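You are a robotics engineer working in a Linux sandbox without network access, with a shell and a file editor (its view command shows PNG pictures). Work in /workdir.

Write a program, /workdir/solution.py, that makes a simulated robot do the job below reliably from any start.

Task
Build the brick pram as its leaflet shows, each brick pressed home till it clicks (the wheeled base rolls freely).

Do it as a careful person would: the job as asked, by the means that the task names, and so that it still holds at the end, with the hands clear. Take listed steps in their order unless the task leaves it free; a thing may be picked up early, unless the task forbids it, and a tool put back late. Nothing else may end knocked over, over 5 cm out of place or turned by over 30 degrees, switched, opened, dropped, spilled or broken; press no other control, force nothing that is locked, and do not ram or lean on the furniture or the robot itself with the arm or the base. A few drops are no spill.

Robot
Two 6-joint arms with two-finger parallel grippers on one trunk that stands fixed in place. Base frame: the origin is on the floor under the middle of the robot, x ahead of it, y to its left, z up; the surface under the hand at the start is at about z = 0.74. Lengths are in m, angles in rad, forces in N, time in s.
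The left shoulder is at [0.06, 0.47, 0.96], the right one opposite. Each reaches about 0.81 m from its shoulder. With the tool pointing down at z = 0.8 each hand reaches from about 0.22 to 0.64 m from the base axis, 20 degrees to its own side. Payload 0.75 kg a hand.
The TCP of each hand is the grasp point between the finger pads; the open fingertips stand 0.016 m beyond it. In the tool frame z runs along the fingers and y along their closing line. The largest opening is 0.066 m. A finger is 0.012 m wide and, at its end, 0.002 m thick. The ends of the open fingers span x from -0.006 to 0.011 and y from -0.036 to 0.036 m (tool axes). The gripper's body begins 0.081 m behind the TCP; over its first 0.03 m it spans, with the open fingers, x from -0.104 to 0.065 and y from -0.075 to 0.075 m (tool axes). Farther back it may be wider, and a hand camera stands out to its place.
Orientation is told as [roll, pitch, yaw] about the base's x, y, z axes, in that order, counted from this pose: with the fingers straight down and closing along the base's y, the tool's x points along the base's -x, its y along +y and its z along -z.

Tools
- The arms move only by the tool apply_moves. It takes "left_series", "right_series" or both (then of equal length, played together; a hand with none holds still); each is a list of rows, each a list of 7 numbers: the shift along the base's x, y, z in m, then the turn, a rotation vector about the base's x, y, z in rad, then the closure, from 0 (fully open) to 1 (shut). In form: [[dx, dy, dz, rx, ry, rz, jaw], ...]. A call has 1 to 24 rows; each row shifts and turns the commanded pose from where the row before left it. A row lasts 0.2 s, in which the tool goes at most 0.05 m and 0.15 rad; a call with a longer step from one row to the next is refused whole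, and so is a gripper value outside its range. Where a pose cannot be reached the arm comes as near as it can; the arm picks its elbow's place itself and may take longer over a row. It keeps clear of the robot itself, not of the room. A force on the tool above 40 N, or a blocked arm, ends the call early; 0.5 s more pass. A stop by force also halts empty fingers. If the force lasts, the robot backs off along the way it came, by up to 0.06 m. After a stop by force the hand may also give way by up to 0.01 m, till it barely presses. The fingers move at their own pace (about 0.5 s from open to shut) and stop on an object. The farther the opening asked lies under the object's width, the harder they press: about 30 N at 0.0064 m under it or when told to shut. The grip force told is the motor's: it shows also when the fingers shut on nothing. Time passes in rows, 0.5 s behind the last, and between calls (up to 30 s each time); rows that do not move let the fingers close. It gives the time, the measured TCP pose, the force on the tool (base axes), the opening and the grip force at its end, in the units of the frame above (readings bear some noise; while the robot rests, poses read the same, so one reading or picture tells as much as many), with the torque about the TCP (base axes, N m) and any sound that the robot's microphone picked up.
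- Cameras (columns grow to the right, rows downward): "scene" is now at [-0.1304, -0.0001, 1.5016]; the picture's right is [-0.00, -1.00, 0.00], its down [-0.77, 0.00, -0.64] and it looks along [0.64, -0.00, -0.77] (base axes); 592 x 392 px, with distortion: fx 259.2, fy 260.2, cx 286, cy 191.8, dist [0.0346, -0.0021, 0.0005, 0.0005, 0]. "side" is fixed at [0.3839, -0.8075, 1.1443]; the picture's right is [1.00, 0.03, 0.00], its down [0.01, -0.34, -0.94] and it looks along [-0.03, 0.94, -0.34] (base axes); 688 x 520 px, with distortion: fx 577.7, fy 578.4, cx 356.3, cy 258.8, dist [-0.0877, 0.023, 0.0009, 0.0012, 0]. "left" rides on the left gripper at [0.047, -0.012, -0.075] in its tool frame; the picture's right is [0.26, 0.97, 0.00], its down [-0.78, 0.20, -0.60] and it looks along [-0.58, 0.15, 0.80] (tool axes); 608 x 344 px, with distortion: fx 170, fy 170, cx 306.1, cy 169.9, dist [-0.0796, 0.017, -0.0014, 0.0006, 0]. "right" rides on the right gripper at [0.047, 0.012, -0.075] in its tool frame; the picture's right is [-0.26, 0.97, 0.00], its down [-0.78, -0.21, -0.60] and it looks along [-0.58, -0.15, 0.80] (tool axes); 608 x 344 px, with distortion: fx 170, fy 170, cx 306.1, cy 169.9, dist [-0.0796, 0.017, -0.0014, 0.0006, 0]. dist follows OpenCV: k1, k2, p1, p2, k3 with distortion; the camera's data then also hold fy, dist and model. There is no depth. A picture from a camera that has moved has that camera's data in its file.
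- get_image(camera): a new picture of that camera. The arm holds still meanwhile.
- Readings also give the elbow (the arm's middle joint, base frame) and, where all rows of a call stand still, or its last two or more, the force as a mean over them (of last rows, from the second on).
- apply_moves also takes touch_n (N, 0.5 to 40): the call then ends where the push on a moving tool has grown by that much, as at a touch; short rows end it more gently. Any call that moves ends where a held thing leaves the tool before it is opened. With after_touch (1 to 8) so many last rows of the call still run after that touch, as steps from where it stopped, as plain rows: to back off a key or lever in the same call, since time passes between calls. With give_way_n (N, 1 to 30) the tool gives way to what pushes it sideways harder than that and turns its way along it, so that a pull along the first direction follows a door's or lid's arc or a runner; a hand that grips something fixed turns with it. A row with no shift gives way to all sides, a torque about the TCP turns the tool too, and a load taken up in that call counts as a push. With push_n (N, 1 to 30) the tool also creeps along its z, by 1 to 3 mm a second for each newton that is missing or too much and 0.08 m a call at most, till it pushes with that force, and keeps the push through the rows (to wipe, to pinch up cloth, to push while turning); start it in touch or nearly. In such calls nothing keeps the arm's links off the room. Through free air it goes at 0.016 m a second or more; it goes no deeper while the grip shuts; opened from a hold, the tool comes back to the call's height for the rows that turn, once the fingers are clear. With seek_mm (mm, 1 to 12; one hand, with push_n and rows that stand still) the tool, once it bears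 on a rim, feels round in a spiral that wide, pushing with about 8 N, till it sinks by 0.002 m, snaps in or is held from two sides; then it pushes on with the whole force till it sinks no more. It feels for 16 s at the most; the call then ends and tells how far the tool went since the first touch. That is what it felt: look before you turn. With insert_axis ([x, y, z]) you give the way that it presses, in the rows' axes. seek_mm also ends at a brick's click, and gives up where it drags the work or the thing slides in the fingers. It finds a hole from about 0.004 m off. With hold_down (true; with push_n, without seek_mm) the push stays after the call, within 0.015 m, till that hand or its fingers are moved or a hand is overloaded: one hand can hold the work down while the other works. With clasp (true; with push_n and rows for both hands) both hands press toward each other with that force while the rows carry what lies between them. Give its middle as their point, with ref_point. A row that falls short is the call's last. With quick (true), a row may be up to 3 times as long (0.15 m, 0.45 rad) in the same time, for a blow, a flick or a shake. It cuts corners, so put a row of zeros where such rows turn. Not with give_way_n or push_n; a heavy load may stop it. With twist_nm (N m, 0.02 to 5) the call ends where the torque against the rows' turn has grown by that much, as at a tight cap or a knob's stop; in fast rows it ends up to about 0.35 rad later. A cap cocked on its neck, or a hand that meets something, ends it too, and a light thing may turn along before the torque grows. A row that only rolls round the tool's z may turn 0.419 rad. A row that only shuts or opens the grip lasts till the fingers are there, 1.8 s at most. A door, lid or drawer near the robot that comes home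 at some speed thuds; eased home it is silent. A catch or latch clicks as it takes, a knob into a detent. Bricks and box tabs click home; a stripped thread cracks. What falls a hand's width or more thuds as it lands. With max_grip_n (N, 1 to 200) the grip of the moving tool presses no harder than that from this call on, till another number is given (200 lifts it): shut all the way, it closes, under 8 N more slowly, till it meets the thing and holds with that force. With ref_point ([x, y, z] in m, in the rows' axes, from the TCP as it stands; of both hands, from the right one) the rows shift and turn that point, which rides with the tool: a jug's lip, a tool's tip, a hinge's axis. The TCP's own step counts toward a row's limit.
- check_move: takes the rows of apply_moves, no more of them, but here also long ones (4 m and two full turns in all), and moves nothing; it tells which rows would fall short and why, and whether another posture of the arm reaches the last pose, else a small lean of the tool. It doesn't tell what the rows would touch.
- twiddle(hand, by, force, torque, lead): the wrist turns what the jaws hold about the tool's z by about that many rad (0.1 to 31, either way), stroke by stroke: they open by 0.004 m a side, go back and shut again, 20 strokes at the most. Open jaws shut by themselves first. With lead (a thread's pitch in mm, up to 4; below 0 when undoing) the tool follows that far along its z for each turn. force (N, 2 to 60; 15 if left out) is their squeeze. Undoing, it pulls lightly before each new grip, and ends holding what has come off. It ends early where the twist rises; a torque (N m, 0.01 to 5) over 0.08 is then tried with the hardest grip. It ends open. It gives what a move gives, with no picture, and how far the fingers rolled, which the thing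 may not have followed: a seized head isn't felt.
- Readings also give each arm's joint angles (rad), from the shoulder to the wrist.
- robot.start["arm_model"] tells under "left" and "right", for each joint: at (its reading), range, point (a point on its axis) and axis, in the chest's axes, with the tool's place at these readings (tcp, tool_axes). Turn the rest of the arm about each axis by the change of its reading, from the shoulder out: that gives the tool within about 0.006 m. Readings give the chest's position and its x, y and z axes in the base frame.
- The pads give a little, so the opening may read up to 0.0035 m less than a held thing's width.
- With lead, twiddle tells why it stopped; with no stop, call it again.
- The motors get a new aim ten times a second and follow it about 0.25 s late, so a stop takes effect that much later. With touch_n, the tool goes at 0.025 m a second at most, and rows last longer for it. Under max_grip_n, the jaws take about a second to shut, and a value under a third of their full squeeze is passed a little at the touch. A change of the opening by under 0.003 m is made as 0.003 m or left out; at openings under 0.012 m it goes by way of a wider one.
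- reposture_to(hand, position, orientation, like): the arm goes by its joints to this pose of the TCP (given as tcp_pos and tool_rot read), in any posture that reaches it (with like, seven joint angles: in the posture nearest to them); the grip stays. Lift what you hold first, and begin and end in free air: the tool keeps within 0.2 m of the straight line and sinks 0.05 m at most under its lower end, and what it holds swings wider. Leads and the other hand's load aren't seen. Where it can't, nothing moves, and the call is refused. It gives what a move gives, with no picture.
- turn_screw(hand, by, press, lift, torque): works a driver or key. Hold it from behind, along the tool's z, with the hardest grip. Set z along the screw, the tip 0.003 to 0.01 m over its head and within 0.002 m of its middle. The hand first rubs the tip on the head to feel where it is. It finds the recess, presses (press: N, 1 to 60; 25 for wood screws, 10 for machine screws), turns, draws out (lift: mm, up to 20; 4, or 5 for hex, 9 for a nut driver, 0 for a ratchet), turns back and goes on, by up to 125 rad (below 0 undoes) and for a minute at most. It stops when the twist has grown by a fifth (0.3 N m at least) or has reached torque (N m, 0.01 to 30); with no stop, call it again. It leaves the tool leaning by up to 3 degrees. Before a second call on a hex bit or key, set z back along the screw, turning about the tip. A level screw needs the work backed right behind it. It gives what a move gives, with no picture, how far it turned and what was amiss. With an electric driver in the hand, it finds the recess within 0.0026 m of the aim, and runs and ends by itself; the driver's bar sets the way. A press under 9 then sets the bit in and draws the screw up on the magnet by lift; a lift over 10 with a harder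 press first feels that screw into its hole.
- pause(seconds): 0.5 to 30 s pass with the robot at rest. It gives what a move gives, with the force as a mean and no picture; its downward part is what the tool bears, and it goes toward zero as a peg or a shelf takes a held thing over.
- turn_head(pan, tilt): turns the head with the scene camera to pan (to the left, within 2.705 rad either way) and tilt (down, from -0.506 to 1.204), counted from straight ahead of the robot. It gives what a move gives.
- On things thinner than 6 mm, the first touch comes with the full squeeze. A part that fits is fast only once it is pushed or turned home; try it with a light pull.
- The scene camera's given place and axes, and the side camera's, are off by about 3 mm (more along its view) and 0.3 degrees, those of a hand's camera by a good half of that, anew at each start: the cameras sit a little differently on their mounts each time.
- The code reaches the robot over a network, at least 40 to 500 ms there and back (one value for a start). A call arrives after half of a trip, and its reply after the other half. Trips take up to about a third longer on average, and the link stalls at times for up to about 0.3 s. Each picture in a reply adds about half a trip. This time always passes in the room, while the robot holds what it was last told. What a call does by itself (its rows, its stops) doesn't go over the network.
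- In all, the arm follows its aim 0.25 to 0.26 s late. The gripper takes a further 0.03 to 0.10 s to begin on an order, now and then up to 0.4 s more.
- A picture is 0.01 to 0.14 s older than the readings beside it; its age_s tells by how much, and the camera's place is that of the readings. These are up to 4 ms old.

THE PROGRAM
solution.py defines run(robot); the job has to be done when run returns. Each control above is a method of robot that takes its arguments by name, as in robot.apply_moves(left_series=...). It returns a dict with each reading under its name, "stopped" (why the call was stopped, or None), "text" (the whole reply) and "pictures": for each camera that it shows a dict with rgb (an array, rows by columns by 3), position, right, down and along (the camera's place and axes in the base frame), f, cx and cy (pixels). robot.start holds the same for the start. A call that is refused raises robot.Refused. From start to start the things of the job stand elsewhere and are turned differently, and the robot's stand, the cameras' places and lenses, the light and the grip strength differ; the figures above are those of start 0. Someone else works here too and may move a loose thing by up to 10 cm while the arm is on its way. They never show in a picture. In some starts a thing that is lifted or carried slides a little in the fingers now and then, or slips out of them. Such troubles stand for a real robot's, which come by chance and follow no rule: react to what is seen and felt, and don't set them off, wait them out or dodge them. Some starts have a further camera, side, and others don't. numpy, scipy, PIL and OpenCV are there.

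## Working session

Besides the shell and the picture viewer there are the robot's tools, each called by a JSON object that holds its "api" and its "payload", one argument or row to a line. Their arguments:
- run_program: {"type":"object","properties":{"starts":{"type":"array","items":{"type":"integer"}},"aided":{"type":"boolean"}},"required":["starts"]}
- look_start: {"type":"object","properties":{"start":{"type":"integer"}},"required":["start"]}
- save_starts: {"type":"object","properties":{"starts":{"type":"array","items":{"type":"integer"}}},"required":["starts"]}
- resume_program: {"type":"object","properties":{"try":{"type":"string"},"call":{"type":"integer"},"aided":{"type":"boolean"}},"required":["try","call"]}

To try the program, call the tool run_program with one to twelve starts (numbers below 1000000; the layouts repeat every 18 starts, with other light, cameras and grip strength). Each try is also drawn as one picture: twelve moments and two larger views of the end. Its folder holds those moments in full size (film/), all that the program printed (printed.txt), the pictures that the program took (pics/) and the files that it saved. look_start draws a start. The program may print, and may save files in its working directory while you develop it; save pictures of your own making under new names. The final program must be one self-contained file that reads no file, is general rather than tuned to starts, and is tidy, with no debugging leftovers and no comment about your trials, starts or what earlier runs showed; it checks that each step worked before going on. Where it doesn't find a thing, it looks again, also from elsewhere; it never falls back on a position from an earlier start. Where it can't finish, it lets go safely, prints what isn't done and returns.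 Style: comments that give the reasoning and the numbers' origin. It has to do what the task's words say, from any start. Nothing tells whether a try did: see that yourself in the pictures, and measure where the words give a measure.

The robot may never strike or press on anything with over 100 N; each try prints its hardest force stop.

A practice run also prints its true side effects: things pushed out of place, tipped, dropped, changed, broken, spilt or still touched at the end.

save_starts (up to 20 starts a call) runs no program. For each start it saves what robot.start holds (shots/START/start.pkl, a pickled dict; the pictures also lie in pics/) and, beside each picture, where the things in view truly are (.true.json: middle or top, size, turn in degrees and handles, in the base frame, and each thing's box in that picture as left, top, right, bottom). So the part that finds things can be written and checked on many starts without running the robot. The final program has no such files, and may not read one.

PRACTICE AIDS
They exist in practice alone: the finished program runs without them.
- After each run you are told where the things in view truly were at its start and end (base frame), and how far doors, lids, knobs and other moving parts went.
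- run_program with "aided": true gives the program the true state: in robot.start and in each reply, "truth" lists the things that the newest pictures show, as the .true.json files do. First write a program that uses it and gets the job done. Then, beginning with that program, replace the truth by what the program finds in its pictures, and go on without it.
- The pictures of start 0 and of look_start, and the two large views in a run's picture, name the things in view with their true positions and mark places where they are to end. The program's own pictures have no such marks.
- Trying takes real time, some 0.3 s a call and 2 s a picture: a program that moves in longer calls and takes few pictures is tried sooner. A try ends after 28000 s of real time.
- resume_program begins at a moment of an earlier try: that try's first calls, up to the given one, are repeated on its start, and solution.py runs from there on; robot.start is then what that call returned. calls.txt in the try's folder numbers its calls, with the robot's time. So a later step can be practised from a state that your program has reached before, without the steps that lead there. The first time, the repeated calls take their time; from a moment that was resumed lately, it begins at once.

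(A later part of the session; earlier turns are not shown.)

```bash
cd /workdir && cat src/c_vision.py src/d_survey.py
```

```text
# ---------------------------------------------------------------------------------------------
# Pictures: colours give a thing's place to some millimetres, edges to a tenth of one.
# ---------------------------------------------------------------------------------------------

def sample(image, pixels):
    flat = pixels.reshape(-1, pixels.shape[-2], 2).astype(np.float32)
    values = cv2.remap(image, flat[..., 0], flat[..., 1], cv2.INTER_LINEAR,
                       borderMode=cv2.BORDER_REPLICATE)
    return values.reshape(*pixels.shape[:-1], -1)


def fill_hull(canvas, pixels, value):
    hull = cv2.convexHull(np.rint(np.clip(pixels, -2000, 2000) * 16).astype(np.int32))
    cv2.fillConvexPoly(canvas, hull, value, shift=4)


def grown(mask, pixels):
    disc = cv2.getStructuringElement(cv2.MORPH_ELLIPSE, (2 * pixels + 1, 2 * pixels + 1))
    return cv2.dilate(mask, disc)


class View:
    """A picture with its camera.  blind is 1 on the pixels that are to be left out; screens are
    the things (shape, pose, margin) that may stand before what is looked for."""

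    def __init__(self, picture):
        self.image = np.asarray(picture["rgb"], np.float32)
        self.size = np.array(self.image.shape[1::-1])
        u, _, v = np.linalg.svd(np.array([picture[k] for k in ("right", "down", "along")]).T)
        self.pose = pose(u @ v, picture["position"])
        self.focal = np.array([picture["f"], picture.get("fy", picture["f"])])
        self.centre = np.array([picture["cx"], picture["cy"]])
        self.distortion = np.array(picture.get("dist", [0] * 5), float)
        self.blind = np.zeros(self.image.shape[:2], np.float32)
        self.smooth = cv2.GaussianBlur(self.image, (0, 0), 0.6)
        self.gradient = [cv2.Sobel(self.smooth, cv2.CV_32F, i, 1 - i) / 8 for i in (1, 0)]
        self.colours, self.screens = {}, []

    def project(self, T, points):
        """The pixels of points that are given in the frame T."""
        seen = apply(inverse(self.pose) @ T, points)
        x, y = np.moveaxis(seen[..., :2] / np.maximum(seen[..., 2:], MM), -1, 0)
        k1, k2, p1, p2, k3 = self.distortion
        r = np.minimum(x * x + y * y, 6.0)      # the lens model holds only inside the picture
        gain = 1 + r * (k1 + r * (k2 + r * k3))
        return np.stack([x * gain + 2 * p1 * x * y + p2 * (r + 2 * x * x),
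                         y * gain + 2 * p2 * x * y + p1 * (r + 2 * y * y)], -1) \
            * self.focal + self.centre

    def on_level(self, pixel, z):
        """The point at the height z that a pixel shows."""
        matrix = pose(np.diag([*self.focal, 1]))[:3, :3]
        matrix[:2, 2] = self.centre
        ray = cv2.undistortPoints(np.array([[pixel]], float), matrix, self.distortion)[0, 0]
        ray = self.pose[:3, :3] @ np.r_[ray, 1]
        return self.pose[:3, 3] + ray * (z - self.pose[2, 3]) / min(ray[2], -0.05)

    def silhouette(self, shape, T):
        mask = np.zeros_like(self.blind)
        for _, corners in shape.patches:
            fill_hull(mask, self.project(T, corners), 1)
        return mask

    def board_colour(self):
        """The colour of the birch board, or None if too little of it is in view."""
        red, green, blue = np.moveaxis(self.smooth + 1, 2, 0)
        birch = ((red > 1.06 * green) & (red < 1.42 * green) & (blue > 0.56 * green)
                 & (blue < 0.86 * green) & (green > 80) & (self.blind == 0))
        if birch.sum() < 1500:
            return None
        pixels = self.smooth[birch]
        unclipped = pixels[pixels[:, 0] <= max(245, np.percentile(pixels[:, 0], 10))]
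        return np.median(unclipped / unclipped[:, 1:2], axis=0) * np.median(pixels[:, 1])

    def sort_colours(self, board):
        """Tells for each pixel, from 0 to 1, how much it is of each colour.  Ratios to the
        board's colour cancel light and colour cast.  On that scale grey lies at red -0.16, blue
        0.27, and each limit lies where a blurred border is half brick and half board."""
        logs = np.log((self.smooth + 10) / (board + 10)).astype(np.float32)
        red, blue, light = logs[..., 0] - logs[..., 1], logs[..., 2] - logs[..., 1], logs.mean(2)
        from_grey, green = np.hypot(red + 0.16, blue - 0.27), -red - blue
        self.colours = {
            "blue": ramp(blue, 0.33, 0.5) * ramp(red, 0.05, -0.08),
            "red": ramp(red, 0.17, 0.43) * ramp(blue, 0.45, 0.35) * ramp(blue, -0.3, -0.15),
            "pink": ramp(red, 0.04, 0.14) * ramp(red, 0.6, 0.45) * ramp(blue, 0.16, 0.3)
            * ramp(light, -0.6, -0.35),
            "yellow": ramp(blue, -0.15, -0.35) * ramp(red, 0.5, 0.35),
            "white": ramp(from_grey, 0.19, 0.11) * ramp(green, 0, -0.06) * ramp(light, -0.5, -0.25),
            "dark": ramp(-light - from_grey, 0.1, 0.35) * ramp(from_grey, 0.55, 0.42)
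            * ramp(green, 0.12, 0.06),
            "board": ramp(np.hypot(red, blue), 0.2, 0.14) * ramp(light, -0.6, -0.4),
            "table": ramp(green, 0.04, 0.08) * ramp(red, -0.12, -0.18) * ramp(light, -0.8, -0.6),
        }


Sighting = namedtuple("Sighting", "pose score fill")


def spot(view, shape, T, yaws, radius):
    """Slides and turns the shape's coloured silhouette over the picture, up to radius from T
    and at T's height.  score: the pixels that fit less those that don't, and less the same colour
    all round it, so that a wide area of that colour scores 0; fill: the score per pixel."""
    middle = apply(T, shape.corners().mean(0))
    pixel = view.project(np.eye(4), middle)
    scale = view.focal[0] / np.linalg.norm(middle - view.pose[:3, 3])
    slide, margin = int(np.ceil(radius * scale)), int(np.ceil(4 * MM * scale))
    half = int(min(np.abs(view.project(T, shape.corners()) - pixel).max() * 1.4, 200)) + margin + 3
    size, corner = 2 * half + 1, np.rint(pixel).astype(int) - half
    window = np.float32([[1, 0, slide - corner[0]], [0, 1, slide - corner[1]]])
    names = list(dict.fromkeys(colour for colour, _ in shape.patches))
    *layers, seen = [cv2.warpAffine(layer * (1 - view.blind), window, (size + 2 * slide,) * 2)
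                     for layer in [view.colours[name] for name in names] + [1]]
    best = None
    for yaw in yaws:
        turned = pose(p=middle) @ pose(turn(Z * yaw)) @ pose(p=-middle) @ T
        eye = apply(inverse(turned), view.pose[:3, 3])
        canvas = np.zeros((3 * size, 3 * size), np.uint8)       # drawn finer, for soft borders
        for colour, corners in sorted(shape.patches,
                                      key=lambda patch: -np.linalg.norm(patch[1].mean(0) - eye)):
            fill_hull(canvas, 3 * (view.project(turned, corners) - corner) + 1,
                      1 + names.index(colour))
        masks = [cv2.resize(np.float32(canvas == 1 + i), (size, size),
                            interpolation=cv2.INTER_AREA) for i in range(len(names))]
        whole = sum(masks)
        ring = grown(whole, margin + 1) - grown(whole, 1)
        masks[0] = masks[0] - 0.5 * ring * masks[0].sum() / max(ring.sum(), 1)
        scores = sum(cv2.matchTemplate(layer, kernel, cv2.TM_CCORR) for layer, kernel
                     in zip(layers + [seen], [2 * mask for mask in masks] + [-whole]))
        _, score, _, (u, v) = cv2.minMaxLoc(scores)
        if best is None or score > best.score:
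            area = max((seen[v:v + size, u:u + size] * whole).sum(), 0.2 * whole.sum(), 1)
            shift = view.on_level(pixel + (u - slide, v - slide), middle[2]) \
                - view.on_level(pixel, middle[2])
            best = Sighting(moved(turned, shift), score, score / area)
    return best


class Outline:
    """The visible edges of a shape at the pose T, two pixels apart, and how they move with T."""

    def __init__(self, view, shape, T):
        eye = apply(inverse(T), view.pose[:3, 3])
        points, tangents, stretches, sorts = shape.edges(
            eye, 2 * np.linalg.norm(eye) / view.focal[0])
        pixels = view.project(T, points)
        free = ((pixels > 3) & (pixels < view.size - 4)).all(1) \
            & (sample(view.blind, pixels)[:, 0] < 0.1)
        for screen, at, margin in view.screens:
            free &= ~screen.hides(apply(inverse(at), view.pose[:3, 3]),
                                  apply(inverse(at) @ T, points), margin)
        if free.sum() < 20:
            raise Setback("too little of it is in view")
        points, self.pixels, self.sorts = points[free], pixels[free], sorts[free]
        self.stretches = np.unique(stretches[free], return_inverse=True)[1]
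        along = view.project(T, points + 0.1 * MM * tangents[free]) - self.pixels
        self.tangents = along / (np.linalg.norm(along, axis=1)[:, None] + 1e-12)
        self.normals = self.tangents[:, ::-1] * (-1, 1)
        self.motion = np.stack([view.project(nudged(T, 1e-5 * change), points) - self.pixels
                                for change in np.eye(6)], 2) / 1e-5
        self.motion_across = np.einsum("ni,nik->nk", self.normals, self.motion)
        members = np.float32(self.stretches == np.arange(self.stretches.max() + 1)[:, None])
        self.counts = members.sum(1)
        self.mean = members / self.counts[:, None]      # averages over each stretch
        self.stretch_sorts = np.rint(self.mean @ self.sorts)

    def contrast(self, view, chosen, shifts):
        """The step in colour across the chosen stretches, at each of the shifts of their
        points.  The mean over a stretch keeps faint edges and loses the grain."""
        points = chosen[self.stretches]
        at = self.pixels[points, None] + (shifts if shifts.ndim == 2 else shifts[points])
        steps = sum(sample(view.gradient[i], at) * self.normals[points, i, None, None]
                    for i in (0, 1))
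        means = self.mean[chosen][:, points] @ steps.reshape(len(steps), -1)
        return np.linalg.norm(means.reshape(len(means), -1, 3), axis=2)


def search(view, shape, T, guess, sigma, reach=14):
    """The pose, up to reach pixels from T, at which the edges have most contrast.  Random poses
    are scored on tables of contrast that are blurred less and less, and the best are varied."""
    outline = Outline(view, shape, T)
    sides = np.isin(outline.stretch_sorts, (LINE, CURVE))
    holes = outline.stretch_sorts == STUD_HOLE
    if not sides.any():
        raise Setback("none of its sides is in view")
    steps = np.arange(-reach, reach + 0.1, 0.5)
    contrast = outline.contrast(view, sides, steps[:, None] * outline.normals[:, None])
    contrast = np.maximum(0, contrast - 0.8 * gaussian_filter1d(contrast, 4, mode="nearest"))
    side_table = contrast / (contrast + 2.5) * outline.counts[sides, None]
    side_motion = outline.mean[sides] @ outline.motion_across
    if holes.any():
        grid = np.stack(np.meshgrid(steps[::2], steps[::2]), -1)
        contrast = outline.contrast(view, holes, grid.reshape(-1, 2))
        hole_table = (contrast / (contrast + 10) * outline.counts[holes, None]).reshape(
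            -1, *grid.shape[:2])
        hole_motion = np.einsum("gn,nik->gik", outline.mean[holes], outline.motion)
    expected = offset(T, guess)
    stiffness = (side_motion.T * outline.counts[sides]) @ side_motion / outline.counts[sides].sum()
    random = np.random.default_rng(0)
    changes = expected + random.normal(size=(6000, 6)) * sigma
    for blur, keep in ((2, 150), (1.6, 100), (1.3, 60), (1, 40), (0.8, 20), (0.6, 10), (0.4, 3)):
        table = gaussian_filter1d(side_table, 2 * blur)
        i = np.clip(np.rint((changes @ side_motion.T + reach) * 2), 0, 4 * reach).astype(int)
        scores = table[np.arange(len(table)), i].sum(1)
        scores -= (((changes - expected) / sigma) ** 2).sum(1)
        if holes.any():
            table = gaussian_filter1d(gaussian_filter1d(hole_table, blur, 1), blur, 2)
            i = np.rint(np.einsum("dk,gik->dgi", changes, hole_motion) + reach)
            i = np.clip(i, 0, 2 * reach).astype(int)
            scores += table[np.arange(len(table)), i[..., 1], i[..., 0]].sum(1)
        best = changes[np.argsort(-scores)[:keep]]
        scatter = np.linalg.cholesky(np.linalg.inv(stiffness / (0.45 * blur) ** 2
                                                   + np.diag(4 / sigma ** 2)))
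        changes = np.vstack([best, best[random.integers(keep, size=2000)]
                             + random.normal(size=(2000, 6)) @ scatter.T])
    return nudged(T, best[0])


def refine(view, shape, T, guess, sigma):
    """Pulls the edges onto the nearest steps in colour, to a fraction of a pixel.  Bright areas
    spread a little into dark ones; that bleed is fitted too, or it would falsify the distance."""
    prior, bleed = np.diag(1 / np.r_[sigma, 1] ** 2), 0.0
    for reach in (2.5, 1.5, 1.5):
        outline = Outline(view, shape, T)
        steps = np.arange(-reach - 1.5, reach + 1.6, 0.5)
        across = outline.pixels[:, None] + steps[:, None] * outline.normals[:, None]
        profile = sum(sample(view.image, across + i * outline.tangents[:, None])
                      for i in (-1, 0, 1)) / 3
        rise = (profile[:, 3:] + profile[:, 2:-1] - profile[:, 1:-2] - profile[:, :-3]) / 2
        slope, sign = np.linalg.norm(rise, axis=2), np.tanh(rise[:, 1:-1].sum(2) / 20)
        before, here, after = slope[:, :-2], slope[:, 1:-1], slope[:, 2:]
        peaks = (steps[1:-4] + steps[4:-1]) / 2 \
            + 0.25 * (before - after) / np.minimum(before - 2 * here + after, -1e-6)
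        strength = ((here >= before) & (here > after)) * here ** 2 / (here ** 2 + 12 ** 2)
        trust = np.array([0.4, 1, 1, 0.3])[outline.sorts]
        change = np.zeros(6)
        for width in reach * np.array([0.6, 0.45, 0.33, 0.33]):
            miss = (peaks - bleed * sign - (outline.motion_across @ change)[:, None]) / width
            weights = strength * np.exp(-0.5 * np.minimum(miss ** 2, 50))
            total = weights.sum(1) + 1e-9
            motion = np.c_[outline.motion_across, (weights * sign).sum(1) / total]
            weighted = motion.T * np.minimum(total, 1) * trust / max(1, 2 * width) ** 2
            *change, bleed = np.linalg.solve(
                weighted @ motion + prior,
                weighted @ ((weights * peaks).sum(1) / total) + prior @ np.r_[offset(T, guess), 0])
        T = nudged(T, change)
    return T


def support(view, shape, T):
    """For each point on the shape's sides and stud holes, from 0 to 1, whether the picture has
    an edge there.  On a true edge the contrast is about three times that beside it."""
    outline = Outline(view, shape, T)
    steps = np.arange(-3, 3.1, 0.5)
    contrast = outline.contrast(view, outline.counts > 0, steps[:, None] * outline.normals[:, None])
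    on = contrast[:, np.abs(steps) < 0.6].max(1)
    beside = contrast[:, np.abs(steps) > 1.4].mean(1)
    clear = np.array([2.1, 2.1, 2.6, 1.7])[outline.stretch_sorts.astype(int)]
    found = ramp(on / (beside + 1) / clear, 0.55, 1)
    return found[outline.stretches[outline.sorts != STUD_RIM]]


def locate(view, shape, guess, sigma):
    T = search(view, shape, guess, guess, sigma)
    if sigma[0] > 2.5 * MM:     # after a long step the edges' motion has to be reckoned anew
        T = search(view, shape, T, guess, sigma)
    return refine(view, shape, T, guess, sigma)


# ---------------------------------------------------------------------------------------------
# The table as the scene camera sees it
# ---------------------------------------------------------------------------------------------

TABLE_Z = 0.74                  # as the task gives it
BOARD_Z = TABLE_Z + 9 * MM      # the board on which the set is laid out
# The part of the table that the arms reach, beyond the robot's own platform (x from, x to, y).
REACH_NEAR, REACH_FAR, REACH_WIDE = 0.19, 0.74, 0.70
PLATFORM_Z = 0.85
CLEAR_Z = BOARD_Z + 0.16        # with its TCP this high a hand passes over the finished pram


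class Item:
    """A loose brick.  inspected: a hand camera has seen which one it is and how it lies."""

    def __init__(self, kind, T, inspected=False):
        self.kind, self.pose, self.inspected = kind, T, inspected
        self.shape = SHAPES[kind]

    def middle(self):
        return apply(self.pose, Z * self.kind.height / 2)

    def upright(self):
        return self.pose[2, 2] > 0.9


class Table:
    def __init__(self):
        self.board = None               # its corners (x, y)
        self.built = []                 # the slots that are filled
        self.pram = pram_shape([])
        self.pram_pose = None
        self.items = []
        self.phantoms = []              # items that a hand camera did not find

    def inside_board(self, point):
        """The point's distance from the board's edge; below 0 beside the board."""
        return cv2.pointPolygonTest(self.board, (float(point[0]), float(point[1])), True)

    def level(self, point):
        return BOARD_Z if self.inside_board(point) > 0 else TABLE_Z

    def missing(self):
        return [slot for line in LEAFLET for slot in line if slot not in self.built]

    def fill(self, slot):
        self.built.append(slot)
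        self.pram = pram_shape(self.built)
        self.phantoms = []

    def survey(self, view):
        self._limit(view, REACH_FAR)
        colour = view.board_colour()
        if colour is None:
            raise Setback("the board is not in view")
        view.sort_colours(colour)
        self._find_board(view)
        self._limit(view, self.board[:, 0].max() + 0.02)    # the leaflet lies behind the board
        top = np.vstack([self._patch(view, "table", 0.15), self._patch(view, "board")])
        view.blind[:] = 1
        fill_hull(view.blind, top, 0)
        self._find_pram(view)
        taken = grown(view.silhouette(self.pram, self.pram_pose), 1) + grown(view.blind, 1)
        view.blind[:] = 0
        for phantom in self.phantoms:
            view.colours[phantom.kind.colour] *= 1 - view.silhouette(phantom.shape, phantom.pose)
        known, self.items = self.items, []
        for colour in ("blue", "red", "pink", "yellow", "white", "dark"):
            if colour == "dark":    # the blurred border of a blue brick is dark grey too
                taken += sum(grown(view.silhouette(item.shape, item.pose), 2)
                             for item in self.items if item.kind.colour == "blue")
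            view.colours[colour] *= taken == 0
            self._find_bricks(view, colour, known)

    @staticmethod
    def _limit(view, far):
        corners = [(x, y * REACH_WIDE, TABLE_Z) for x in (REACH_NEAR, far) for y in (-1, 0, 1)]
        view.blind[:] = 1
        fill_hull(view.blind, view.project(np.eye(4), np.array(corners)), 0)

    @staticmethod
    def _patch(view, colour, share=1):
        """The border of a colour's largest patch, and of those with this share of its size."""
        mask = np.uint8(view.colours[colour] * (1 - view.blind) > 0.5)
        mask = cv2.morphologyEx(mask, cv2.MORPH_OPEN, np.ones((3, 3), np.uint8))
        _, labels = cv2.connectedComponents(grown(mask, 2))
        sizes = np.bincount(labels[mask > 0], minlength=1)
        if sizes.max() < 1000:
            raise Setback(f"the {colour} is not in view")
        large = np.isin(labels, np.flatnonzero(sizes >= share * sizes.max()))
        return cv2.convexHull(cv2.findNonZero(mask * large))[:, 0]

    def _find_board(self, view):
        border = self._patch(view, "board")
        points = np.float32([view.on_level(pixel, BOARD_Z)[:2] for pixel in border])
        self.board = cv2.boxPoints(cv2.minAreaRect(points))

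    def _find_pram(self, view):
        T = self.pram_pose
        if T is None:
            T = pose(p=(*self.board.mean(0), BOARD_Z + DECK_HEIGHT))
        # The bare base looks the same from both ends; its end next to the robot gets the hood.
        widest = 180 if len(self.built) > 3 else 80
        for yaws, radius in (([0], 0.3), (range(-widest, widest + 1, 10), 0.03),
                             (range(-6, 7, 2), 0.01)):
            T, _, fill = spot(view, self.pram, T, np.array(yaws) * DEG, radius)
        if fill < 0.3:
            raise Setback("the pram is not in view")
        self.pram_pose = T

    def _patch_fits(self, view, pixel, kinds):
        """How well each kind of brick explains the patch round a pixel."""
        fits = {}
        for kind in dict.fromkeys(kinds):
            point = view.on_level(pixel, BOARD_Z + BRICK / 2)
            point = view.on_level(pixel, self.level(point) + kind.height / 2)
            sighting = Sighting(pose(p=point - Z * kind.height / 2), 0, 0)
            span = 360 // len(symmetries(kind))
            for yaws, radius in ((range(0, span, 15), 0.02), (range(-9, 10, 3), 0.004)):
                sighting = spot(view, SHAPES[kind], sighting.pose, np.array(yaws) * DEG, radius)
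            fits[kind] = sighting
        return fits

    def _find_bricks(self, view, colour, known):
        """Peels a colour's patches off the picture, the largest first, and then deals the
        missing bricks out to them so that they fit best on the whole."""
        kinds = [slot.kind for slot in self.missing() if slot.kind.colour == colour]
        places = []
        for _ in range(len(kinds) + 6 if kinds else 0):
            patches = np.uint8(cv2.blur(view.colours[colour], (3, 3)) > 0.4)
            count, labels, stats, _ = cv2.connectedComponentsWithStats(patches)
            if count < 2:
                break
            patch = labels == 1 + stats[1:, cv2.CC_STAT_AREA].argmax()
            fits = self._patch_fits(view, np.argwhere(patch).mean(0)[::-1], kinds)
            kind = max(fits, key=lambda kind: fits[kind].score)
            covered = grown(view.silhouette(SHAPES[kind], fits[kind].pose), 2)
            if fits[kind].fill > -0.3 and covered[patch].any():
                places.append(fits)
            else:
                covered = grown(np.float32(patch), 1)
            view.colours[colour] *= 1 - covered
        choices = [[Item(kind, fits[kind].pose) for kind in kinds] for fits in places]
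        scores = np.array([[fits[kind].score for kind in kinds] for fits in places])
        # What a hand camera saw from close by holds as long as the brick stays in its place.
        for old, i, j in itertools.product(known, range(len(places)), range(len(kinds))):
            if (old.inspected and old.kind == kinds[j]
                    and np.linalg.norm((old.middle() - choices[i][j].middle())[:2]) < 9 * MM):
                choices[i][j], scores[i, j] = old, 1000
        if places:
            pairs = zip(*linear_sum_assignment(scores, maximize=True))
            self.items += [choices[i][j] for i, j in pairs]
```

```bash
cd /workdir && cat src/g_plan.py; cat tmp/dev.py; cat tmp/tr.sh; cat tmp/ed.py
```

```text
# ---------------------------------------------------------------------------------------------
# Grips and plans
# ---------------------------------------------------------------------------------------------

# tool: the tool's pose in the thing's frame.  entry: how far the fingertips reach under its top.
Grip = namedtuple("Grip", "tool width opening entry tilt")
Plan = namedtuple("Plan", "cost hand item grip goal slot")

# The hand leans about its closing line, with its camera on the high side.  That brings the wrist
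# nearer to the shoulder and lets the camera look down on the studs.
TILTS = np.array([20, 28, 12, 35, 3, -8]) * DEG
LONGEST_STRETCH = 0.583     # shoulder to wrist; the arm is straight at 0.606
PRAM_MARGIN = 0.07          # from the board's front edge to the pram's middle


def make_grip(middle, closing, up, tilt, width, top, lowest):
    """The grip whose pads are on the vertical through middle, with the fingertips' low corner
    at the height lowest.  All in the thing's frame; heights run along up."""
    outward = np.cross(closing, -up)
    R = np.array([outward, closing, -up]).T @ turn(Y * tilt)
    corner = TIP_HALF_WIDTH * abs(np.sin(tilt))
    tip = middle + up * (lowest + corner - middle @ up)
    tip += outward * min(top - lowest, 10 * MM) / 2 * np.tan(tilt)
    return Grip(pose(R, tip - R @ TIP), width, min(FULL_OPENING, width + 12 * MM), top - lowest,
                tilt)


def slot_grips(slot):
    """The grips with which a brick can go into its slot."""
    kind, closing = slot.kind, slot.pose[:3, :3].T @ slot.closing
    # Pads that close along y let the pram tip about them, so they stay inside its axles.
    x = slot.pose[0, 3]
    inward = (np.clip(x, -26 * MM, 26 * MM) - x) * slot.closing[1]
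    # The fingertips must end above the studs beneath, or at least above the bricks beneath.
    lowest = 1.8 * MM if kind.height == PLATE else STUD_HEIGHT + 2.5 * MM
    return [make_grip(slot.pose[0, :3] * inward, side * closing, Z, tilt,
                      2 * np.abs(closing) @ half_size(kind), kind.height, lowest)
            for side in (1, -1) for tilt in TILTS]


def resting_axis(kind, T):
    """Which way is up in the frame of a brick that lies at T."""
    up = T[2, :3]
    if kind.form == "round" and abs(up[2]) < 0.7:
        return unit(up * (1, 1, 0))
    return np.sign(up) * (np.abs(up) == np.abs(up).max())


def loose_grips(kind, T, tilts):
    """The grips on the middle of a brick, however it lies."""
    half, up = half_size(kind), resting_axis(kind, T)
    middle, reach = Z * half[2], np.abs(up) @ half
    axes = [(axis, 2 * axis @ half) for axis in ((Y,) if kind.form == "slope" else (X, Y))]
    if kind.form == "round":
        axes = [(same[:3, 0], 2 * ROUND_RADIUS) for same in symmetries(kind)[:6]]
        if not up[2]:
            axes, reach = [(np.cross(up, Z), 2 * ROUND_RADIUS)], ROUND_RADIUS
    lowest = middle @ up + max(-4.5 * MM, 1.8 * MM - reach)
    return [make_grip(middle, side * axis, up, tilt, width, middle @ up + reach, lowest)
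            for axis, width in axes if abs(axis @ up) < 0.1 for side in (1, -1) for tilt in tilts]


def pram_grips(built):
    """The grips across the highest part that is as wide as the pram."""
    tops = [(slot.pose[2, 3] + BRICK, slot.pose[0, 3]) for slot in built
            if slot.kind.across == 2 and slot.kind.along == 4]
    top, x = max(tops + [(0, 0)], key=lambda at: (round(at[0] / MM), -abs(at[1])))
    return [make_grip(X * max(x, -26 * MM), side * Y, Z, tilt * DEG, 2 * half_size(BASE)[1], top,
                      top - 10 * MM) for side in (1, -1) for tilt in (20, 10, 30, 0, 36, 42)]


class Planner:
    def __init__(self, table, hands):
        self.table, self.hands = table, hands
        self.failures = []      # (hand, kind, grip) of plans that did not work out

    def is_clear(self, grip, T, ignore=None, margin=3 * MM):
        """Whether the open gripper gets down to a thing at T without touching anything else."""
        points = apply(T @ grip.tool, gripper_points(grip.opening))
        points = np.vstack([points + Z * height for height in (0, 12 * MM)])
        if points[:, 2].min() < TABLE_Z or \
                ((points[:, 0] < REACH_NEAR) & (points[:, 2] < PLATFORM_Z)).any():
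            return False
        things = [(item.shape, item.pose) for item in self.table.items if item is not ignore]
        if ignore is not self.table.pram:
            things.append((self.table.pram, self.table.pram_pose))
        for shape, at in things:
            near = points[(np.linalg.norm(points - at[:3, 3], axis=1) < 0.11)
                          & (points[:, 2] < apply(at, shape.corners())[:, 2].max() + 0.01)]
            if len(near) and shape.distance(apply(inverse(at), near)).min() < margin:
                return False
        return True

    def is_free(self, shape, T, ignore, margin):
        """Whether the shape can stand at T, on the board and apart from everything else."""
        corners = apply(T, shape.corners())
        outline = cv2.convexHull(np.float32(corners[:, :2]))[:, 0]
        if min(self.table.inside_board(corner) for corner in outline) < 12 * MM:
            return False
        others = [apply(item.pose, item.shape.corners())
                  for item in self.table.items if item is not ignore]
        if ignore is not self.table.pram:
            others.append(apply(self.table.pram_pose, self.table.pram.corners()))
        for other in others:
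            theirs = cv2.convexHull(np.float32(other[:, :2]))[:, 0]
            for polygon, points in ((outline, theirs), (theirs, outline)):
                if any(cv2.pointPolygonTest(polygon, point.tolist(), True) > -margin
                       for point in points):
                    return False
        return True

    def _cost(self, hand, kind, grip, start, goal):
        """Lower is better; None if the arm is too short."""
        stretches = [hand.stretch(moved(T @ grip.tool, Z * 0.015)) for T in (start, goal)]
        if max(stretches) > LONGEST_STRETCH:
            return None
        repeats = sum(1 + 2 * np.allclose(grip.tool, old.tool, atol=0.01)
                      for who, what, old in self.failures if who is hand and what == kind)
        return (5 * max(0, stretches[0] - 0.55) + 10 * max(0, stretches[1] - 0.54)
                + 0.4 * abs(abs(grip.tilt) - TILTS[0]) + 0.3 * (grip.tilt < 0) + 0.05 * repeats
                + 0.3 * np.linalg.norm(goal[:3, 3] - start[:3, 3])
                + 0.005 * (3 - np.trace(start[:3, :3].T @ goal[:3, :3])))

    @staticmethod
    def _has_room(hand, T):
        """Whether the hand can be at T and above it, with roll to spare for corrections."""
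        solutions = [hand.kinematics.solve(hand.as_read(moved(T, Z * z))) for z in (0, 0.05)]
        return all(angles is not None and abs(angles[5]) < 2.75 for angles in solutions)

    def _first_sound(self, plans, start=None):
        """The cheapest of the plans that passes the slower checks.  start: the thing's pose, if
        it is not the item's."""
        for plan in sorted((plan for plan in plans if plan.cost is not None),
                           key=lambda plan: plan.cost):
            at = plan.item.pose if start is None else start
            if (self.is_clear(plan.grip, at, plan.item)
                    and (plan.slot or self.is_clear(plan.grip, plan.goal, plan.item))
                    and all(self._has_room(plan.hand, T @ plan.grip.tool)
                            for T in (at, plan.goal))):
                return plan
        return None

    def direct(self, slots, items, start=None):
        """A plan to take one of the upright items straight to one of the slots."""
        plans = []
        for slot, item in itertools.product(slots, items):
            at = item.pose if start is None else start
            for hand, grip, same in itertools.product(self.hands, slot_grips(slot),
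                                                      symmetries(slot.kind)):
                grip = grip._replace(tool=same @ grip.tool)
                goal = self.table.pram_pose @ slot.pose @ inverse(same)
                plans.append(Plan(self._cost(hand, item.kind, grip, at, goal), hand, item, grip,
                                  goal, slot))
        return self._first_sound(plans, start)

    def free_spots(self, item, near):
        """The free places on the board for an item, the nearest first."""
        (x0, y0), (x1, y1) = self.table.board.min(0), self.table.board.max(0)
        spots = [np.array([x, y, BOARD_Z]) for x in np.arange(x0 + 0.045, x1 - 0.04, 0.04)
                 for y in np.arange(y0 + 0.045, y1 - 0.04, 0.04)]
        spots.sort(key=lambda spot: np.linalg.norm(spot - near[:3, 3]))
        return (spot for spot in spots if self.is_free(item.shape, pose(p=spot), item, 0.025))

    @staticmethod
    def set_on(item, R, spot):
        """The pose of an item that is turned by R, with its middle over a spot that it touches."""
        T = pose(R, spot - R[:, 2] * item.kind.height / 2)
        return moved(T, Z * (spot[2] - apply(T, item.shape.corners())[:, 2].min()))

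    def shift(self, item, helps):
        """A plan to put a brick that is hemmed in, turned badly or out of reach elsewhere, at a
        pose that helps."""
        grips = loose_grips(item.kind, item.pose, TILTS)
        level = turn(np.cross(item.pose[:3, :3] @ resting_axis(item.kind, item.pose), Z))
        for spot in self.free_spots(item, item.pose):
            plans = []
            for yaw in np.arange(-135, 181, 45) * DEG:
                goal = self.set_on(item, turn(Z * yaw) @ level @ item.pose[:3, :3], spot)
                if self.is_free(item.shape, goal, item, 0.02) and helps(goal):
                    plans += [Plan(self._cost(hand, item.kind, grip, item.pose, goal), hand, item,
                                   grip, goal, None) for hand in self.hands for grip in grips]
            plan = self._first_sound(plans)
            if plan:
                return plan
        return None

    def stand_up(self, item, start):
        """A plan to give a fallen brick a quarter turn toward upright: the hand takes it leaning
        one way and puts it down leaning the other way.  The gripper's body allows 40 degrees each
        way; the brick drops the rest by itself."""
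        grips = [grip for grip in loose_grips(item.kind, start, np.array([40, -40]) * DEG)
                 if (start[:3, :3] @ turn(grip.tool[:3, 1] * -2 * grip.tilt))[2, 2]
                 > start[2, 2] + 0.5 and self.is_clear(grip, start, item)]
        for spot in itertools.islice(self.free_spots(item, start), 12 if grips else 0):
            plans = []
            for grip, hand, yaw in itertools.product(grips, self.hands, range(-150, 181, 30)):
                R = turn(Z * yaw * DEG) @ start[:3, :3] @ turn(grip.tool[:3, 1] * -2 * grip.tilt)
                goal = self.set_on(item, R, spot)
                if self.is_free(item.shape, goal, item, 0.02):
                    plans.append(Plan(self._cost(hand, item.kind, grip, start, goal), hand, item,
                                      grip, goal, None))
            plan = self._first_sound(plans, start)
            if plan:
                return plan
        return None

    def pram_move(self, gain):
        """A plan to bring the pram to where both arms reach it best.  None if it stands safely
        and would not come nearer by gain."""
        table = self.table

        def farthest(T):
            return max(np.linalg.norm((T[:3, 3] - hand.kinematics.points[SHOULDER])[:2])
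                       for hand in self.hands)

        front = max(table.board[:, 0].min() + PRAM_MARGIN, 0.33)   # hands stay off the platform
        goals = sorted((pose(p=(front + x, y, BOARD_Z + DECK_HEIGHT))
                        for x in np.arange(0, 0.16, 0.015) for y in np.arange(-0.15, 0.16, 0.015)),
                       key=farthest)
        T = table.pram_pose
        wheels = [apply(T, WHEEL_AT * (i, j, 1)) for i in (-1, 1) for j in (-1.3, 1.3)]
        safe = min(map(table.inside_board, wheels)) > 12 * MM and T[0, 0] > np.cos(20 * DEG)
        for goal in goals:
            if safe and farthest(T) < max(0.56, farthest(goal) + gain):
                return None
            if self.is_free(table.pram, goal, table.pram, 0.03):
                plan = self._first_sound(
                    [Plan(self._cost(hand, BASE, grip, T, goal), hand, table.pram, grip, goal, None)
                     for hand in self.hands for grip in pram_grips(table.built)], T)
                if plan:
                    return plan
        return None

    def next_plan(self):
        """What to do next, or None if the next brick isn't seen or can't be had."""
        slots = next(filter(None, ([slot for slot in line if slot not in self.table.built]
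                                   for line in LEAFLET)))
        items = [item for item in self.table.items if item.kind == slots[0].kind]
        upright = [item for item in items if item.upright()]
        # Once it carries bricks, the pram is moved only if it has got well out of place.
        plan = self.pram_move(0.07 if self.table.built else 0.02) or self.direct(slots, upright)
        for item in items:
            if item.upright():
                plan = plan or self.shift(item, lambda T: self.direct(slots, [item], T))
            else:
                plan = plan or self.stand_up(item, item.pose) \
                    or self.shift(item, lambda T: self.stand_up(item, T))
        return plan or (self.pram_move(0.01) if items else None)


"""dev wrapper: logging around pram.py"""
import sys,pickle,time,traceback,builtins
sys.path.insert(0,'/workdir'); sys.path.insert(0,'/workdir/tmp')
import numpy as np, pram
from pram import *
np.set_printoptions(precision=2,suppress=True,linewidth=220)
LOG=[]; TR=None; CNT=dict(move=0,pic=0,calls=0); STATE={}
def tr(*a): builtins.print(*a,file=TR,flush=True)
def f6(d): return ' '.join('%6.2f'%x for x in np.r_[d[:3]*1e3,d[3:]/DEG])
class Rob:
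    def __init__(s,r): s.r=r; s.start=r.start; s.Refused=r.Refused
    def __getattr__(s,n):
        f=getattr(s.r,n)
        def g(**k):
            r=f(**k); CNT['calls']+=1
            if n=='get_image':
                CNT['pic']+=1; STATE['pic']=r['pictures'][k['camera']]; STATE['truth']=r.get('truth'); STATE['cam']=k['camera']
            else:
                CNT['move']+=1
                ex=[l for l in r['text'].split('\n') if l.strip() and not l.startswith(('left_','right_','chest','head','clock','left joints','right joints'))]
                if ex: tr('     !!',CNT['calls'],n,ex)
            STATE['clock']=r.get('clock',STATE.get('clock'))
            return r
        return g
def wrap(cls,name,pre=None,post=None):
    f=getattr(cls,name)
    def g(*a,**k):
        if pre: pre(*a,**k)
        r=f(*a,**k)
        if post: post(r,*a,**k)
        return r
    setattr(cls,name,g)
def keyof(shape):
    for k,v in SHAPES.items():
        if v is shape: return k.name
    return 'pram' if shape.patches else 'fingers'
_loc=pram.locate
def locate(view,shape,guess,sigma,*a,**k):
    T=_loc(view,shape,guess,sigma,*a,**k)
    STATE['sup_'+('pram' if keyof(shape)=='pram' else 'brick')]=sup=support(view,shape,T).mean() if shape.patches else 0
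    LOG.append(('loc',dict(sup=sup,call=CNT['calls'],cam=STATE['cam'],key=keyof(shape),built=[(x.kind.name,x.pose) for x in STATE['B'].table.built],guess=guess,sigma=sigma,T=T,vpose=view.pose,screens=[(keyof(a),b,c) for a,b,c in view.screens],width=STATE.get('w'),tool=STATE.get('tool'))))
    return T
pram.locate=locate
def prelook(h): STATE['w']=h.width; STATE['tool']=h.tool
def postlook(v,h): LOG.append(('look',dict(call=CNT['calls'],side=h.side,angles=h.angles,aim=h.aim,read=h.read_pose,lean=h.lean,bias=h.bias,mount=h.mount,width=h.width,truth=STATE['truth'])))
wrap(Hand,'look',prelook,postlook)
wrap(Hand,'register',post=lambda r,h,seen,exp,level=True,axes=0:LOG.append(('reg',dict(call=CNT['calls'],side=h.side,angles=h.angles,aim=h.aim,read=h.read_pose,lean=h.lean,bias=h.bias,level=level,T=r,phase=STATE.get('phase')))))
wrap(Hand,'_calibrate',post=lambda r,h,v:tr('   mount',h.side,f6(h.mount_errors[-1])))
def ptrim(h,miss,resp,tol): STATE['q']=h.angles
_step=Arm.step
def step(h,c):
    q=h.angles; _step(h,c); tr('       step',' '.join('%5.1f/%5.1f'%(a*1e3,b*1e3) if a else '     .     ' for a,b in zip(c,h.angles-q)))
Arm.step=step
wrap(Hand,'sink',pre=lambda h,g,c,d:tr('       sink %.1f'%(d*1e3)))
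wrap(Arm,'push',post=lambda r,h,s,d,f:tr('       push',f,'read %.1f load %.1f'%(h.force,h.load(d)),'drift',(h.read_pose[:3,3]-s[:3,3])*1e3,'clicks',h.clicks))
def psight(r,p,height,again=True):
    if again: tr('    %d pick'%CNT['calls'],f6(offset(p.goal(),p.hand.tool@p.tips)),' lean %.1f %.1f'%tuple(rotvec(p.hand.lean)[:2]/DEG),'sup %.2f'%STATE['sup_pram' if p.is_pram else 'sup_brick'])
wrap(Pickup,'sight',post=psight)
wrap(Pickup,'come_near',post=lambda r,p:tr('    %d near'%CNT['calls'],'entry %.1f'%(p.grip.entry*1e3),'level',p.level,' lean',rotvec(p.hand.lean)/DEG,'bias',p.hand.bias*1e3))
def plook(r,f,*a,**k): LOG.append(('gap',dict(call=CNT['calls'],slot=(f.slot.kind.name,f.slot.pose),square=f.square,gap=f.gap(),clicks=f.hand.clicks,load=f.hand.load(-Z),side=f.hand.side))); tr('    %d gap '%CNT['calls'],f6(f.gap()),'load %4.1f'%f.hand.load(-Z),' held',f6(offset(inverse(f.grip.tool),f.hand.held)),' tip %.1f %.1f'%tuple(rotvec(f.pram_pose[:3,:3])[:2]/DEG),'sup %.2f %.2f'%(STATE['sup_brick'],STATE['sup_pram']))
wrap(Fitting,'look',post=plook); wrap(Fitting,'come_near',post=plook)
wrap(Fitting,'land',post=lambda r,f,*a:tr('   land ->',r))
wrap(Fitting,'run',pre=lambda f:STATE.update(phase='fit')); wrap(Pickup,'run',pre=lambda f:STATE.update(phase='pick'))
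def pplan(B,plan):
    T=plan.goal@plan.grip.tool
    tr('== call %d real %.0fs: %s %s -> %s tilt %d camside %s stretch %d'%(CNT['calls'],time.time()-STATE['t0'],plan.hand.side,getattr(plan.item,'kind',BASE).name,plan.slot and plan.slot.pose[:3,3]*1e3,round(plan.grip.tilt/DEG),T[:2,0].round(1),plan.hand.stretch(T)*1e3))
wrap(Builder,'carry_out',pre=pplan)
def psurvey(r,B):
    t=B.table; pickle.dump((LOG,),open('log.pkl','wb'))
    pickle.dump(dict(built=[(i,j) for i,l in enumerate(LEAFLET) for j,x in enumerate(l) if x in t.built],pram_pose=t.pram_pose,hands=[{k:getattr(h,k) for k in('lean','bias','aim','mount','mount_errors','trail','closure','board_colour')} for h in B.hands]),open('state_%d.pkl'%CNT['calls'],'wb'))
    if STATE['truth']:
        import tsurvey; tr('  survey',CNT['calls'],tsurvey.check(t,STATE['truth']))
    else: tr('  survey',CNT['calls'],len(t.items),'/',len(t.missing()),t.pram_pose[:2,3]*1e3)
wrap(Builder,'survey',post=psurvey)
def run(robot,stop_after=99,max_setbacks=None,resume=None):
    global TR
    TR=open('trace.txt','w'); STATE['t0']=time.time(); STATE['truth']=None
    if max_setbacks: pram.MOST_SETBACKS=max_setbacks
    def pr(*a):
        tr('>>',*a)
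        if not str(a[0]).startswith('Fitted'): builtins.print(CNT['calls'],*a)
    pram.print=pr
    B=STATE['B']=Builder(Rob(robot))
    if resume:
        S=pickle.load(open(resume,'rb')); CNT['calls']=int(resume.split('_')[-1][:-4])
        for i,j in S['built']: B.table.fill(LEAFLET[i][j])
        B.table.pram_pose=S['pram_pose']
        for h,d in zip(B.hands,S['hands']): h.__dict__.update(d)
    class Done(Exception): pass
    def chk(b):
        if len(b.table.built)>=stop_after: raise Done
    wrap(Builder,'survey',pre=chk)
    try: B.run()
    except Done: pass
    except Exception: tr(traceback.format_exc()); builtins.print(traceback.format_exc()[-600:])
    finally:
        pickle.dump((LOG,),open('log.pkl','wb')); builtins.print('built',len(B.table.built),CNT,'%.0fs'%(time.time()-STATE['t0']))

def hover(robot):
    """hover over every item and keep what inspect would get"""
    global TR
    TR=open('trace.txt','w'); STATE['t0']=time.time(); STATE['truth']=None
    B=STATE['B']=Builder(Rob(robot)); B.robot.turn_head(pan=0.0,tilt=0.98); B.survey(); out=[]; truth0=STATE['truth']; scene=STATE['pic']
    t=B.table; rnd=np.random.default_rng(int(abs(robot.start['left_tcp_pos'][0])*1e4))
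    for item in list(t.items):
        slots=[s for s in t.missing() if s.kind==item.kind]
        keep=t.pram_pose; plan=None
        P=[Plan(B.planner._cost(h,item.kind,g._replace(tool=same@g.tool),item.pose,item.pose),h,item,g._replace(tool=same@g.tool),item.pose,slots[0]) for h in B.hands for g in slot_grips(slots[0]) for same in symmetries(item.kind)]
        P=[p._replace(cost=p.cost+rnd.random()*0.12) for p in P if p.cost is not None]
        plan=B.planner._first_sound(P)
        if plan is None: builtins.print('no plan',item.kind.name); continue
        pk=Pickup(t,plan); h=plan.hand
        near=pk.goal(pk.grip.entry+0.03)@inverse(pk.tips)
        try:
            if not h.parked: h.rise(0.04)
            h.travel(moved(near,Z*0.03),near); v=h.look()
        except Setback as e: builtins.print(e); continue
        out.append(dict(pic=STATE['pic'],vpose=v.pose,tool=h.tool,width=h.width,board_colour=h.board_colour,kind=item.kind.name,pose=item.pose,board=t.board,level=pk.level,truth=STATE['truth'],truth0=truth0,tilt=plan.grip.tilt,side=h.side))
    pickle.dump((scene,out),open('hover.pkl','wb'))
#!/bin/sh
# tr.sh 021s0 from to [pattern to drop]
R=runs/$(echo $1 | sed 's/s/_start/')
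awk -v a=$2 -v b=$3 '{ if (match($0,/^ +[0-9]+ (gap|pick|near)/)) c=$1; else if ($1=="==") c=$3; else if ($1=="survey") c=$2; if (c>=a && c<=b) print }' $R/trace.txt | grep -v -E "mount|${4:-zzzz}" | sed -E 's/ +/ /g' | cut -c1-190
def sub(f,a,b,cnt=1):
    f=f if '/' in f else [x for x in __import__('glob').glob('/workdir/src/%s_*'%f)][0]
    s=open(f).read(); assert a in s,(f,a[:60]); open(f,'w').write(s.replace(a,b,cnt))
def between(f,a,b,new):
    f=f if '/' in f else [x for x in __import__('glob').glob('/workdir/src/%s_*'%f)][0]
    s=open(f).read(); i=s.index(a); j=s.index(b,i+1) if b else len(s); open(f,'w').write(s[:i]+new+s[j:])
```

```bash
cd /workdir && sh tmp/tr.sh 021s0 200 275 "stops so far|step"; ls runs/021_start0 | head -30; grep -n -i click runs/021_start0/trace.txt | grep '!!' | cut -c1-200
```

```text
 202 gap 5.81 -6.47 29.79 -2.79 0.35 0.23 load -11.2 held -0.23 0.25 -0.62 0.49 1.63 0.13 tip -0.3 0.1 sup 1.00 0.90
 204 gap 1.11 -0.51 10.67 -0.38 -0.56 0.04 load 9.7 held -0.05 0.24 -0.72 0.48 1.15 0.11 tip -0.0 0.0 sup 0.99 0.87
 206 gap -0.20 -0.71 9.53 -0.45 -0.38 0.20 load 8.7 held -0.01 0.26 -0.61 0.52 1.10 0.13 tip 0.0 -0.0 sup 0.90 0.88
 208 gap 0.22 -0.42 9.25 -0.49 -0.67 0.26 load 8.6 held 0.07 0.23 -0.66 0.45 0.89 0.14 tip 0.0 0.0 sup 0.95 0.88
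 210 gap 0.06 -0.21 8.68 -0.19 -0.77 0.18 load 8.4 held 0.12 0.27 -0.69 0.59 0.73 0.13 tip -0.0 -0.0 sup 0.94 0.89
 212 gap 0.09 0.02 8.47 -0.16 -0.94 0.29 load 7.8 held 0.17 0.26 -0.71 0.58 0.64 0.21 tip -0.0 0.0 sup 0.94 0.87
 214 gap 1.31 0.32 7.92 -0.40 -0.72 0.41 load 7.4 held 0.34 0.21 -0.82 0.50 0.18 0.23 tip 0.0 -0.0 sup 0.99 0.88
 216 gap 0.90 -0.15 8.19 -0.63 -0.45 0.33 load 6.8 held 0.41 0.19 -0.75 0.42 -0.01 0.23 tip 0.0 0.0 sup 0.98 0.88
 218 gap 0.79 0.75 8.11 -0.20 -0.41 0.43 load 7.1 held 0.42 0.24 -0.69 0.57 -0.04 0.24 tip -0.0 0.0 sup 0.98 0.89
 sink 6.0
 220 gap 0.19 0.53 5.95 -0.16 -0.13 -0.03 load 9.3 held 0.43 0.21 -0.72 0.45 -0.06 0.18 tip -0.0 0.0 sup 0.98 0.88
 222 gap 0.33 -1.72 5.68 0.00 0.05 -0.45 load 9.0 held 0.39 0.24 -0.69 0.51 0.09 0.16 tip -0.1 -0.0 sup 0.98 0.87
 land -> False
 sink -3.0
 225 gap 3.20 -7.51 24.96 -2.01 -0.61 -0.40 load -12.3 held 0.28 0.19 -0.75 0.34 0.39 0.23 tip 0.1 0.0 sup 0.90 0.90
 227 gap 1.48 0.94 11.06 -0.66 -0.70 0.38 load 12.9 held 0.39 0.16 -0.83 0.35 0.05 0.24 tip -0.0 -0.0 sup 0.99 0.88
 229 gap 0.63 -0.11 11.96 -0.40 -0.19 0.01 load 11.4 held 0.34 0.21 -0.70 0.41 0.20 0.17 tip 0.0 0.0 sup 0.95 0.86
 231 gap 0.69 -0.38 11.91 -0.58 -0.22 0.46 load 11.5 held 0.34 0.20 -0.72 0.43 0.16 0.23 tip -0.0 0.0 sup 0.95 0.87
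 233 gap 1.18 -1.30 11.68 -0.44 -0.44 0.18 load 10.7 held 0.42 0.23 -0.76 0.46 -0.07 0.21 tip -0.0 -0.0 sup 0.98 0.87
 235 gap 1.12 -1.41 11.53 -0.46 -0.34 0.12 load 10.2 held 0.39 0.22 -0.70 0.42 0.02 0.15 tip -0.0 -0.0 sup 0.99 0.87
 237 gap 1.27 -1.49 11.67 -0.47 -0.51 0.14 load 10.1 held 0.41 0.24 -0.73 0.50 -0.03 0.17 tip 0.0 0.0 sup 0.99 0.86
 239 gap 1.39 -1.62 11.57 -0.56 -0.58 0.20 load 10.2 held 0.45 0.21 -0.72 0.37 -0.11 0.21 tip -0.0 -0.0 sup 0.98 0.87
 241 gap 0.12 0.66 9.45 -0.12 -0.19 0.23 load 9.2 held 0.43 0.20 -0.79 0.43 -0.06 0.20 tip 0.0 -0.0 sup 0.95 0.86
 sink 7.3
 243 gap 0.19 1.84 7.70 0.04 -0.16 0.17 load 12.0 held 0.46 0.21 -0.75 0.42 -0.11 0.20 tip -0.0 0.1 sup 0.98 0.87
 245 gap 0.17 -0.10 5.55 0.08 0.17 -0.02 load 11.0 held 0.47 0.24 -0.74 0.50 -0.13 0.18 tip 0.0 0.0 sup 0.98 0.87
 land -> True
 push 8 read 1.8 load 7.4 drift [-0.108 0.37 -0.806] clicks 1
 247 gap 0.12 0.07 5.14 0.17 0.26 -0.03 load 7.4 held 0.41 0.23 -0.77 0.52 -0.02 0.16 tip 0.1 0.1 sup 0.98 0.88
 push 12 read 3.5 load 11.4 drift [-1.513 0.607 -2.495] clicks 1
 249 gap 0.32 -0.17 3.50 0.07 0.92 0.13 load 11.4 held 0.23 0.22 -0.69 0.44 0.39 0.11 tip 0.1 0.1 sup 0.99 0.86
 push 16 read 14.2 load 16.5 drift [-0.214 0.597 -3.495] clicks 1
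 251 gap 0.29 -0.11 2.89 -0.01 0.32 0.09 load 16.5 held 0.22 0.24 -0.67 0.47 0.51 0.12 tip 0.1 0.1 sup 0.98 0.88
 push 20 read 14.8 load 21.6 drift [-0.907 0.683 -3.702] clicks 1
 253 gap 0.15 -0.07 2.84 0.05 0.73 0.17 load 21.6 held 0.12 0.23 -0.58 0.47 0.75 0.12 tip 0.1 0.1 sup 0.98 0.87
 push 24 read 19.6 load 25.7 drift [-1.104 0.683 -3.801] clicks 1
 255 gap 0.08 -0.11 2.78 0.03 0.90 0.15 load 25.7 held 0.06 0.21 -0.55 0.45 0.84 0.11 tip 0.1 0.1 sup 0.98 0.88
 push 28 read 19.8 load 29.9 drift [-1.2 0.789 -4.103] clicks 1
 257 gap 0.04 -0.10 2.52 0.06 0.76 0.16 load 29.9 held 0.09 0.20 -0.53 0.48 0.79 0.13 tip 0.1 0.1 sup 0.98 0.86
 push 32 read 23.4 load 34.1 drift [-3.003 1.097 -6.103] clicks 1
 259 gap -0.52 0.04 0.71 0.27 2.28 0.03 load 34.1 held -0.43 0.29 -0.16 0.65 2.03 0.11 tip 0.0 0.0 sup 0.97 0.86
 push 36 read 29.9 load 39.6 drift [-3.904 1.175 -6.896] clicks 1
 261 gap -0.51 0.01 0.17 0.16 1.44 0.08 load 39.6 held -0.24 0.28 -0.07 0.51 1.21 0.21 tip 0.1 0.1 sup 0.97 0.88
 push 40 read 30.7 load 44.2 drift [-4.11 1.282 -7.092] clicks 1
 263 gap -0.39 -0.02 -0.00 -0.02 1.02 0.11 load 44.2 held -0.15 0.22 -0.13 0.32 0.94 0.22 tip 0.1 0.1 sup 0.97 0.87
 push 44 read 36.0 load 48.5 drift [-3.924 1.298 -7.195] clicks 1
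 265 gap -0.40 0.03 -0.08 -0.13 1.04 0.09 load 48.5 held -0.17 0.22 0.08 0.26 0.99 0.21 tip 0.1 0.1 sup 0.98 0.87
 sink -3.0
 268 gap -2.14 -4.44 19.96 -2.56 -1.83 0.89 load -12.2 held -0.18 0.12 0.01 -0.10 0.99 0.24 tip 0.4 2.0 sup 0.97 0.30
 270 gap -0.37 -0.09 0.00 -0.39 1.03 0.06 load 9.6 held -0.15 0.12 0.14 -0.03 0.99 0.20 tip 0.0 0.0 sup 0.97 0.86
 272 gap 4.31 0.20 9.08 -1.77 -0.81 0.79 load -10.9 held -0.21 0.07 0.01 -0.22 1.11 0.23 tip 0.0 0.0 sup 0.97 0.43
 274 gap -0.43 -0.17 -0.09 -0.43 1.20 -0.00 load 10.2 held -0.25 0.09 -0.01 -0.17 1.20 0.19 tip -0.0 -0.0 sup 0.96 0.83
calls.txt
film
film.png
log.pkl
pics
printed.txt
solution.py
state_105.pkl
state_313.pkl
state_346.pkl
state_397.pkl
state_49.pkl
state_6.pkl
trace.txt
60:     !! 96 apply_moves ['heard: click']
```

```bash
cd /workdir && grep -n -i click runs/021_start*/trace.txt | grep '!!' | cut -c1-250; tail -5 runs/021_start0/calls.txt | cut -c1-300; cat runs/021_start0/printed.txt | head -20
```

```text
runs/021_start0/trace.txt:60:     !! 96 apply_moves ['heard: click']
runs/021_start1/trace.txt:89:     !! 125 apply_moves ['heard: click']
runs/021_start2/trace.txt:290:     !! 300 apply_moves ['heard: click', 'stops so far: 1, the hardest at 41 N']
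runs/021_start2/trace.txt:454:     !! 420 apply_moves ['heard: click', 'stops so far: 1, the hardest at 41 N']
runs/021_start4/trace.txt:46:     !! 69 apply_moves ['heard: click']
runs/021_start4/trace.txt:109:     !! 142 apply_moves ['heard: click']
431 589.7 s apply_moves
432 591.1 s apply_moves
433 593.2 s apply_moves
434 595.3 s apply_moves
435 596.5 s reposture_to
301 Setback at the blue 2x4 of step 2: too little of it is in view.
384 Setback at the blue 2x4 of step 2: the brick does not settle over its place.
423 Setback at the blue 2x4 of step 2: the brick does not settle over its place.
435 Not fitted: blue 2x4 of step 2, blue 2x4 of step 2, pink 2x2 plate of step 3, white 2x2 of step 3, blue 1x4 of step 4, blue 1x4 of step 4, red 2x4 of step 5, red 2x4 of step 6, red slope of step 7, yellow round of step 8, yellow round of step 8, yellow 1x4 of step 9, black 1x4 plate of step 10
built 1 {'move': 267, 'pic': 168, 'calls': 435} 948s
```

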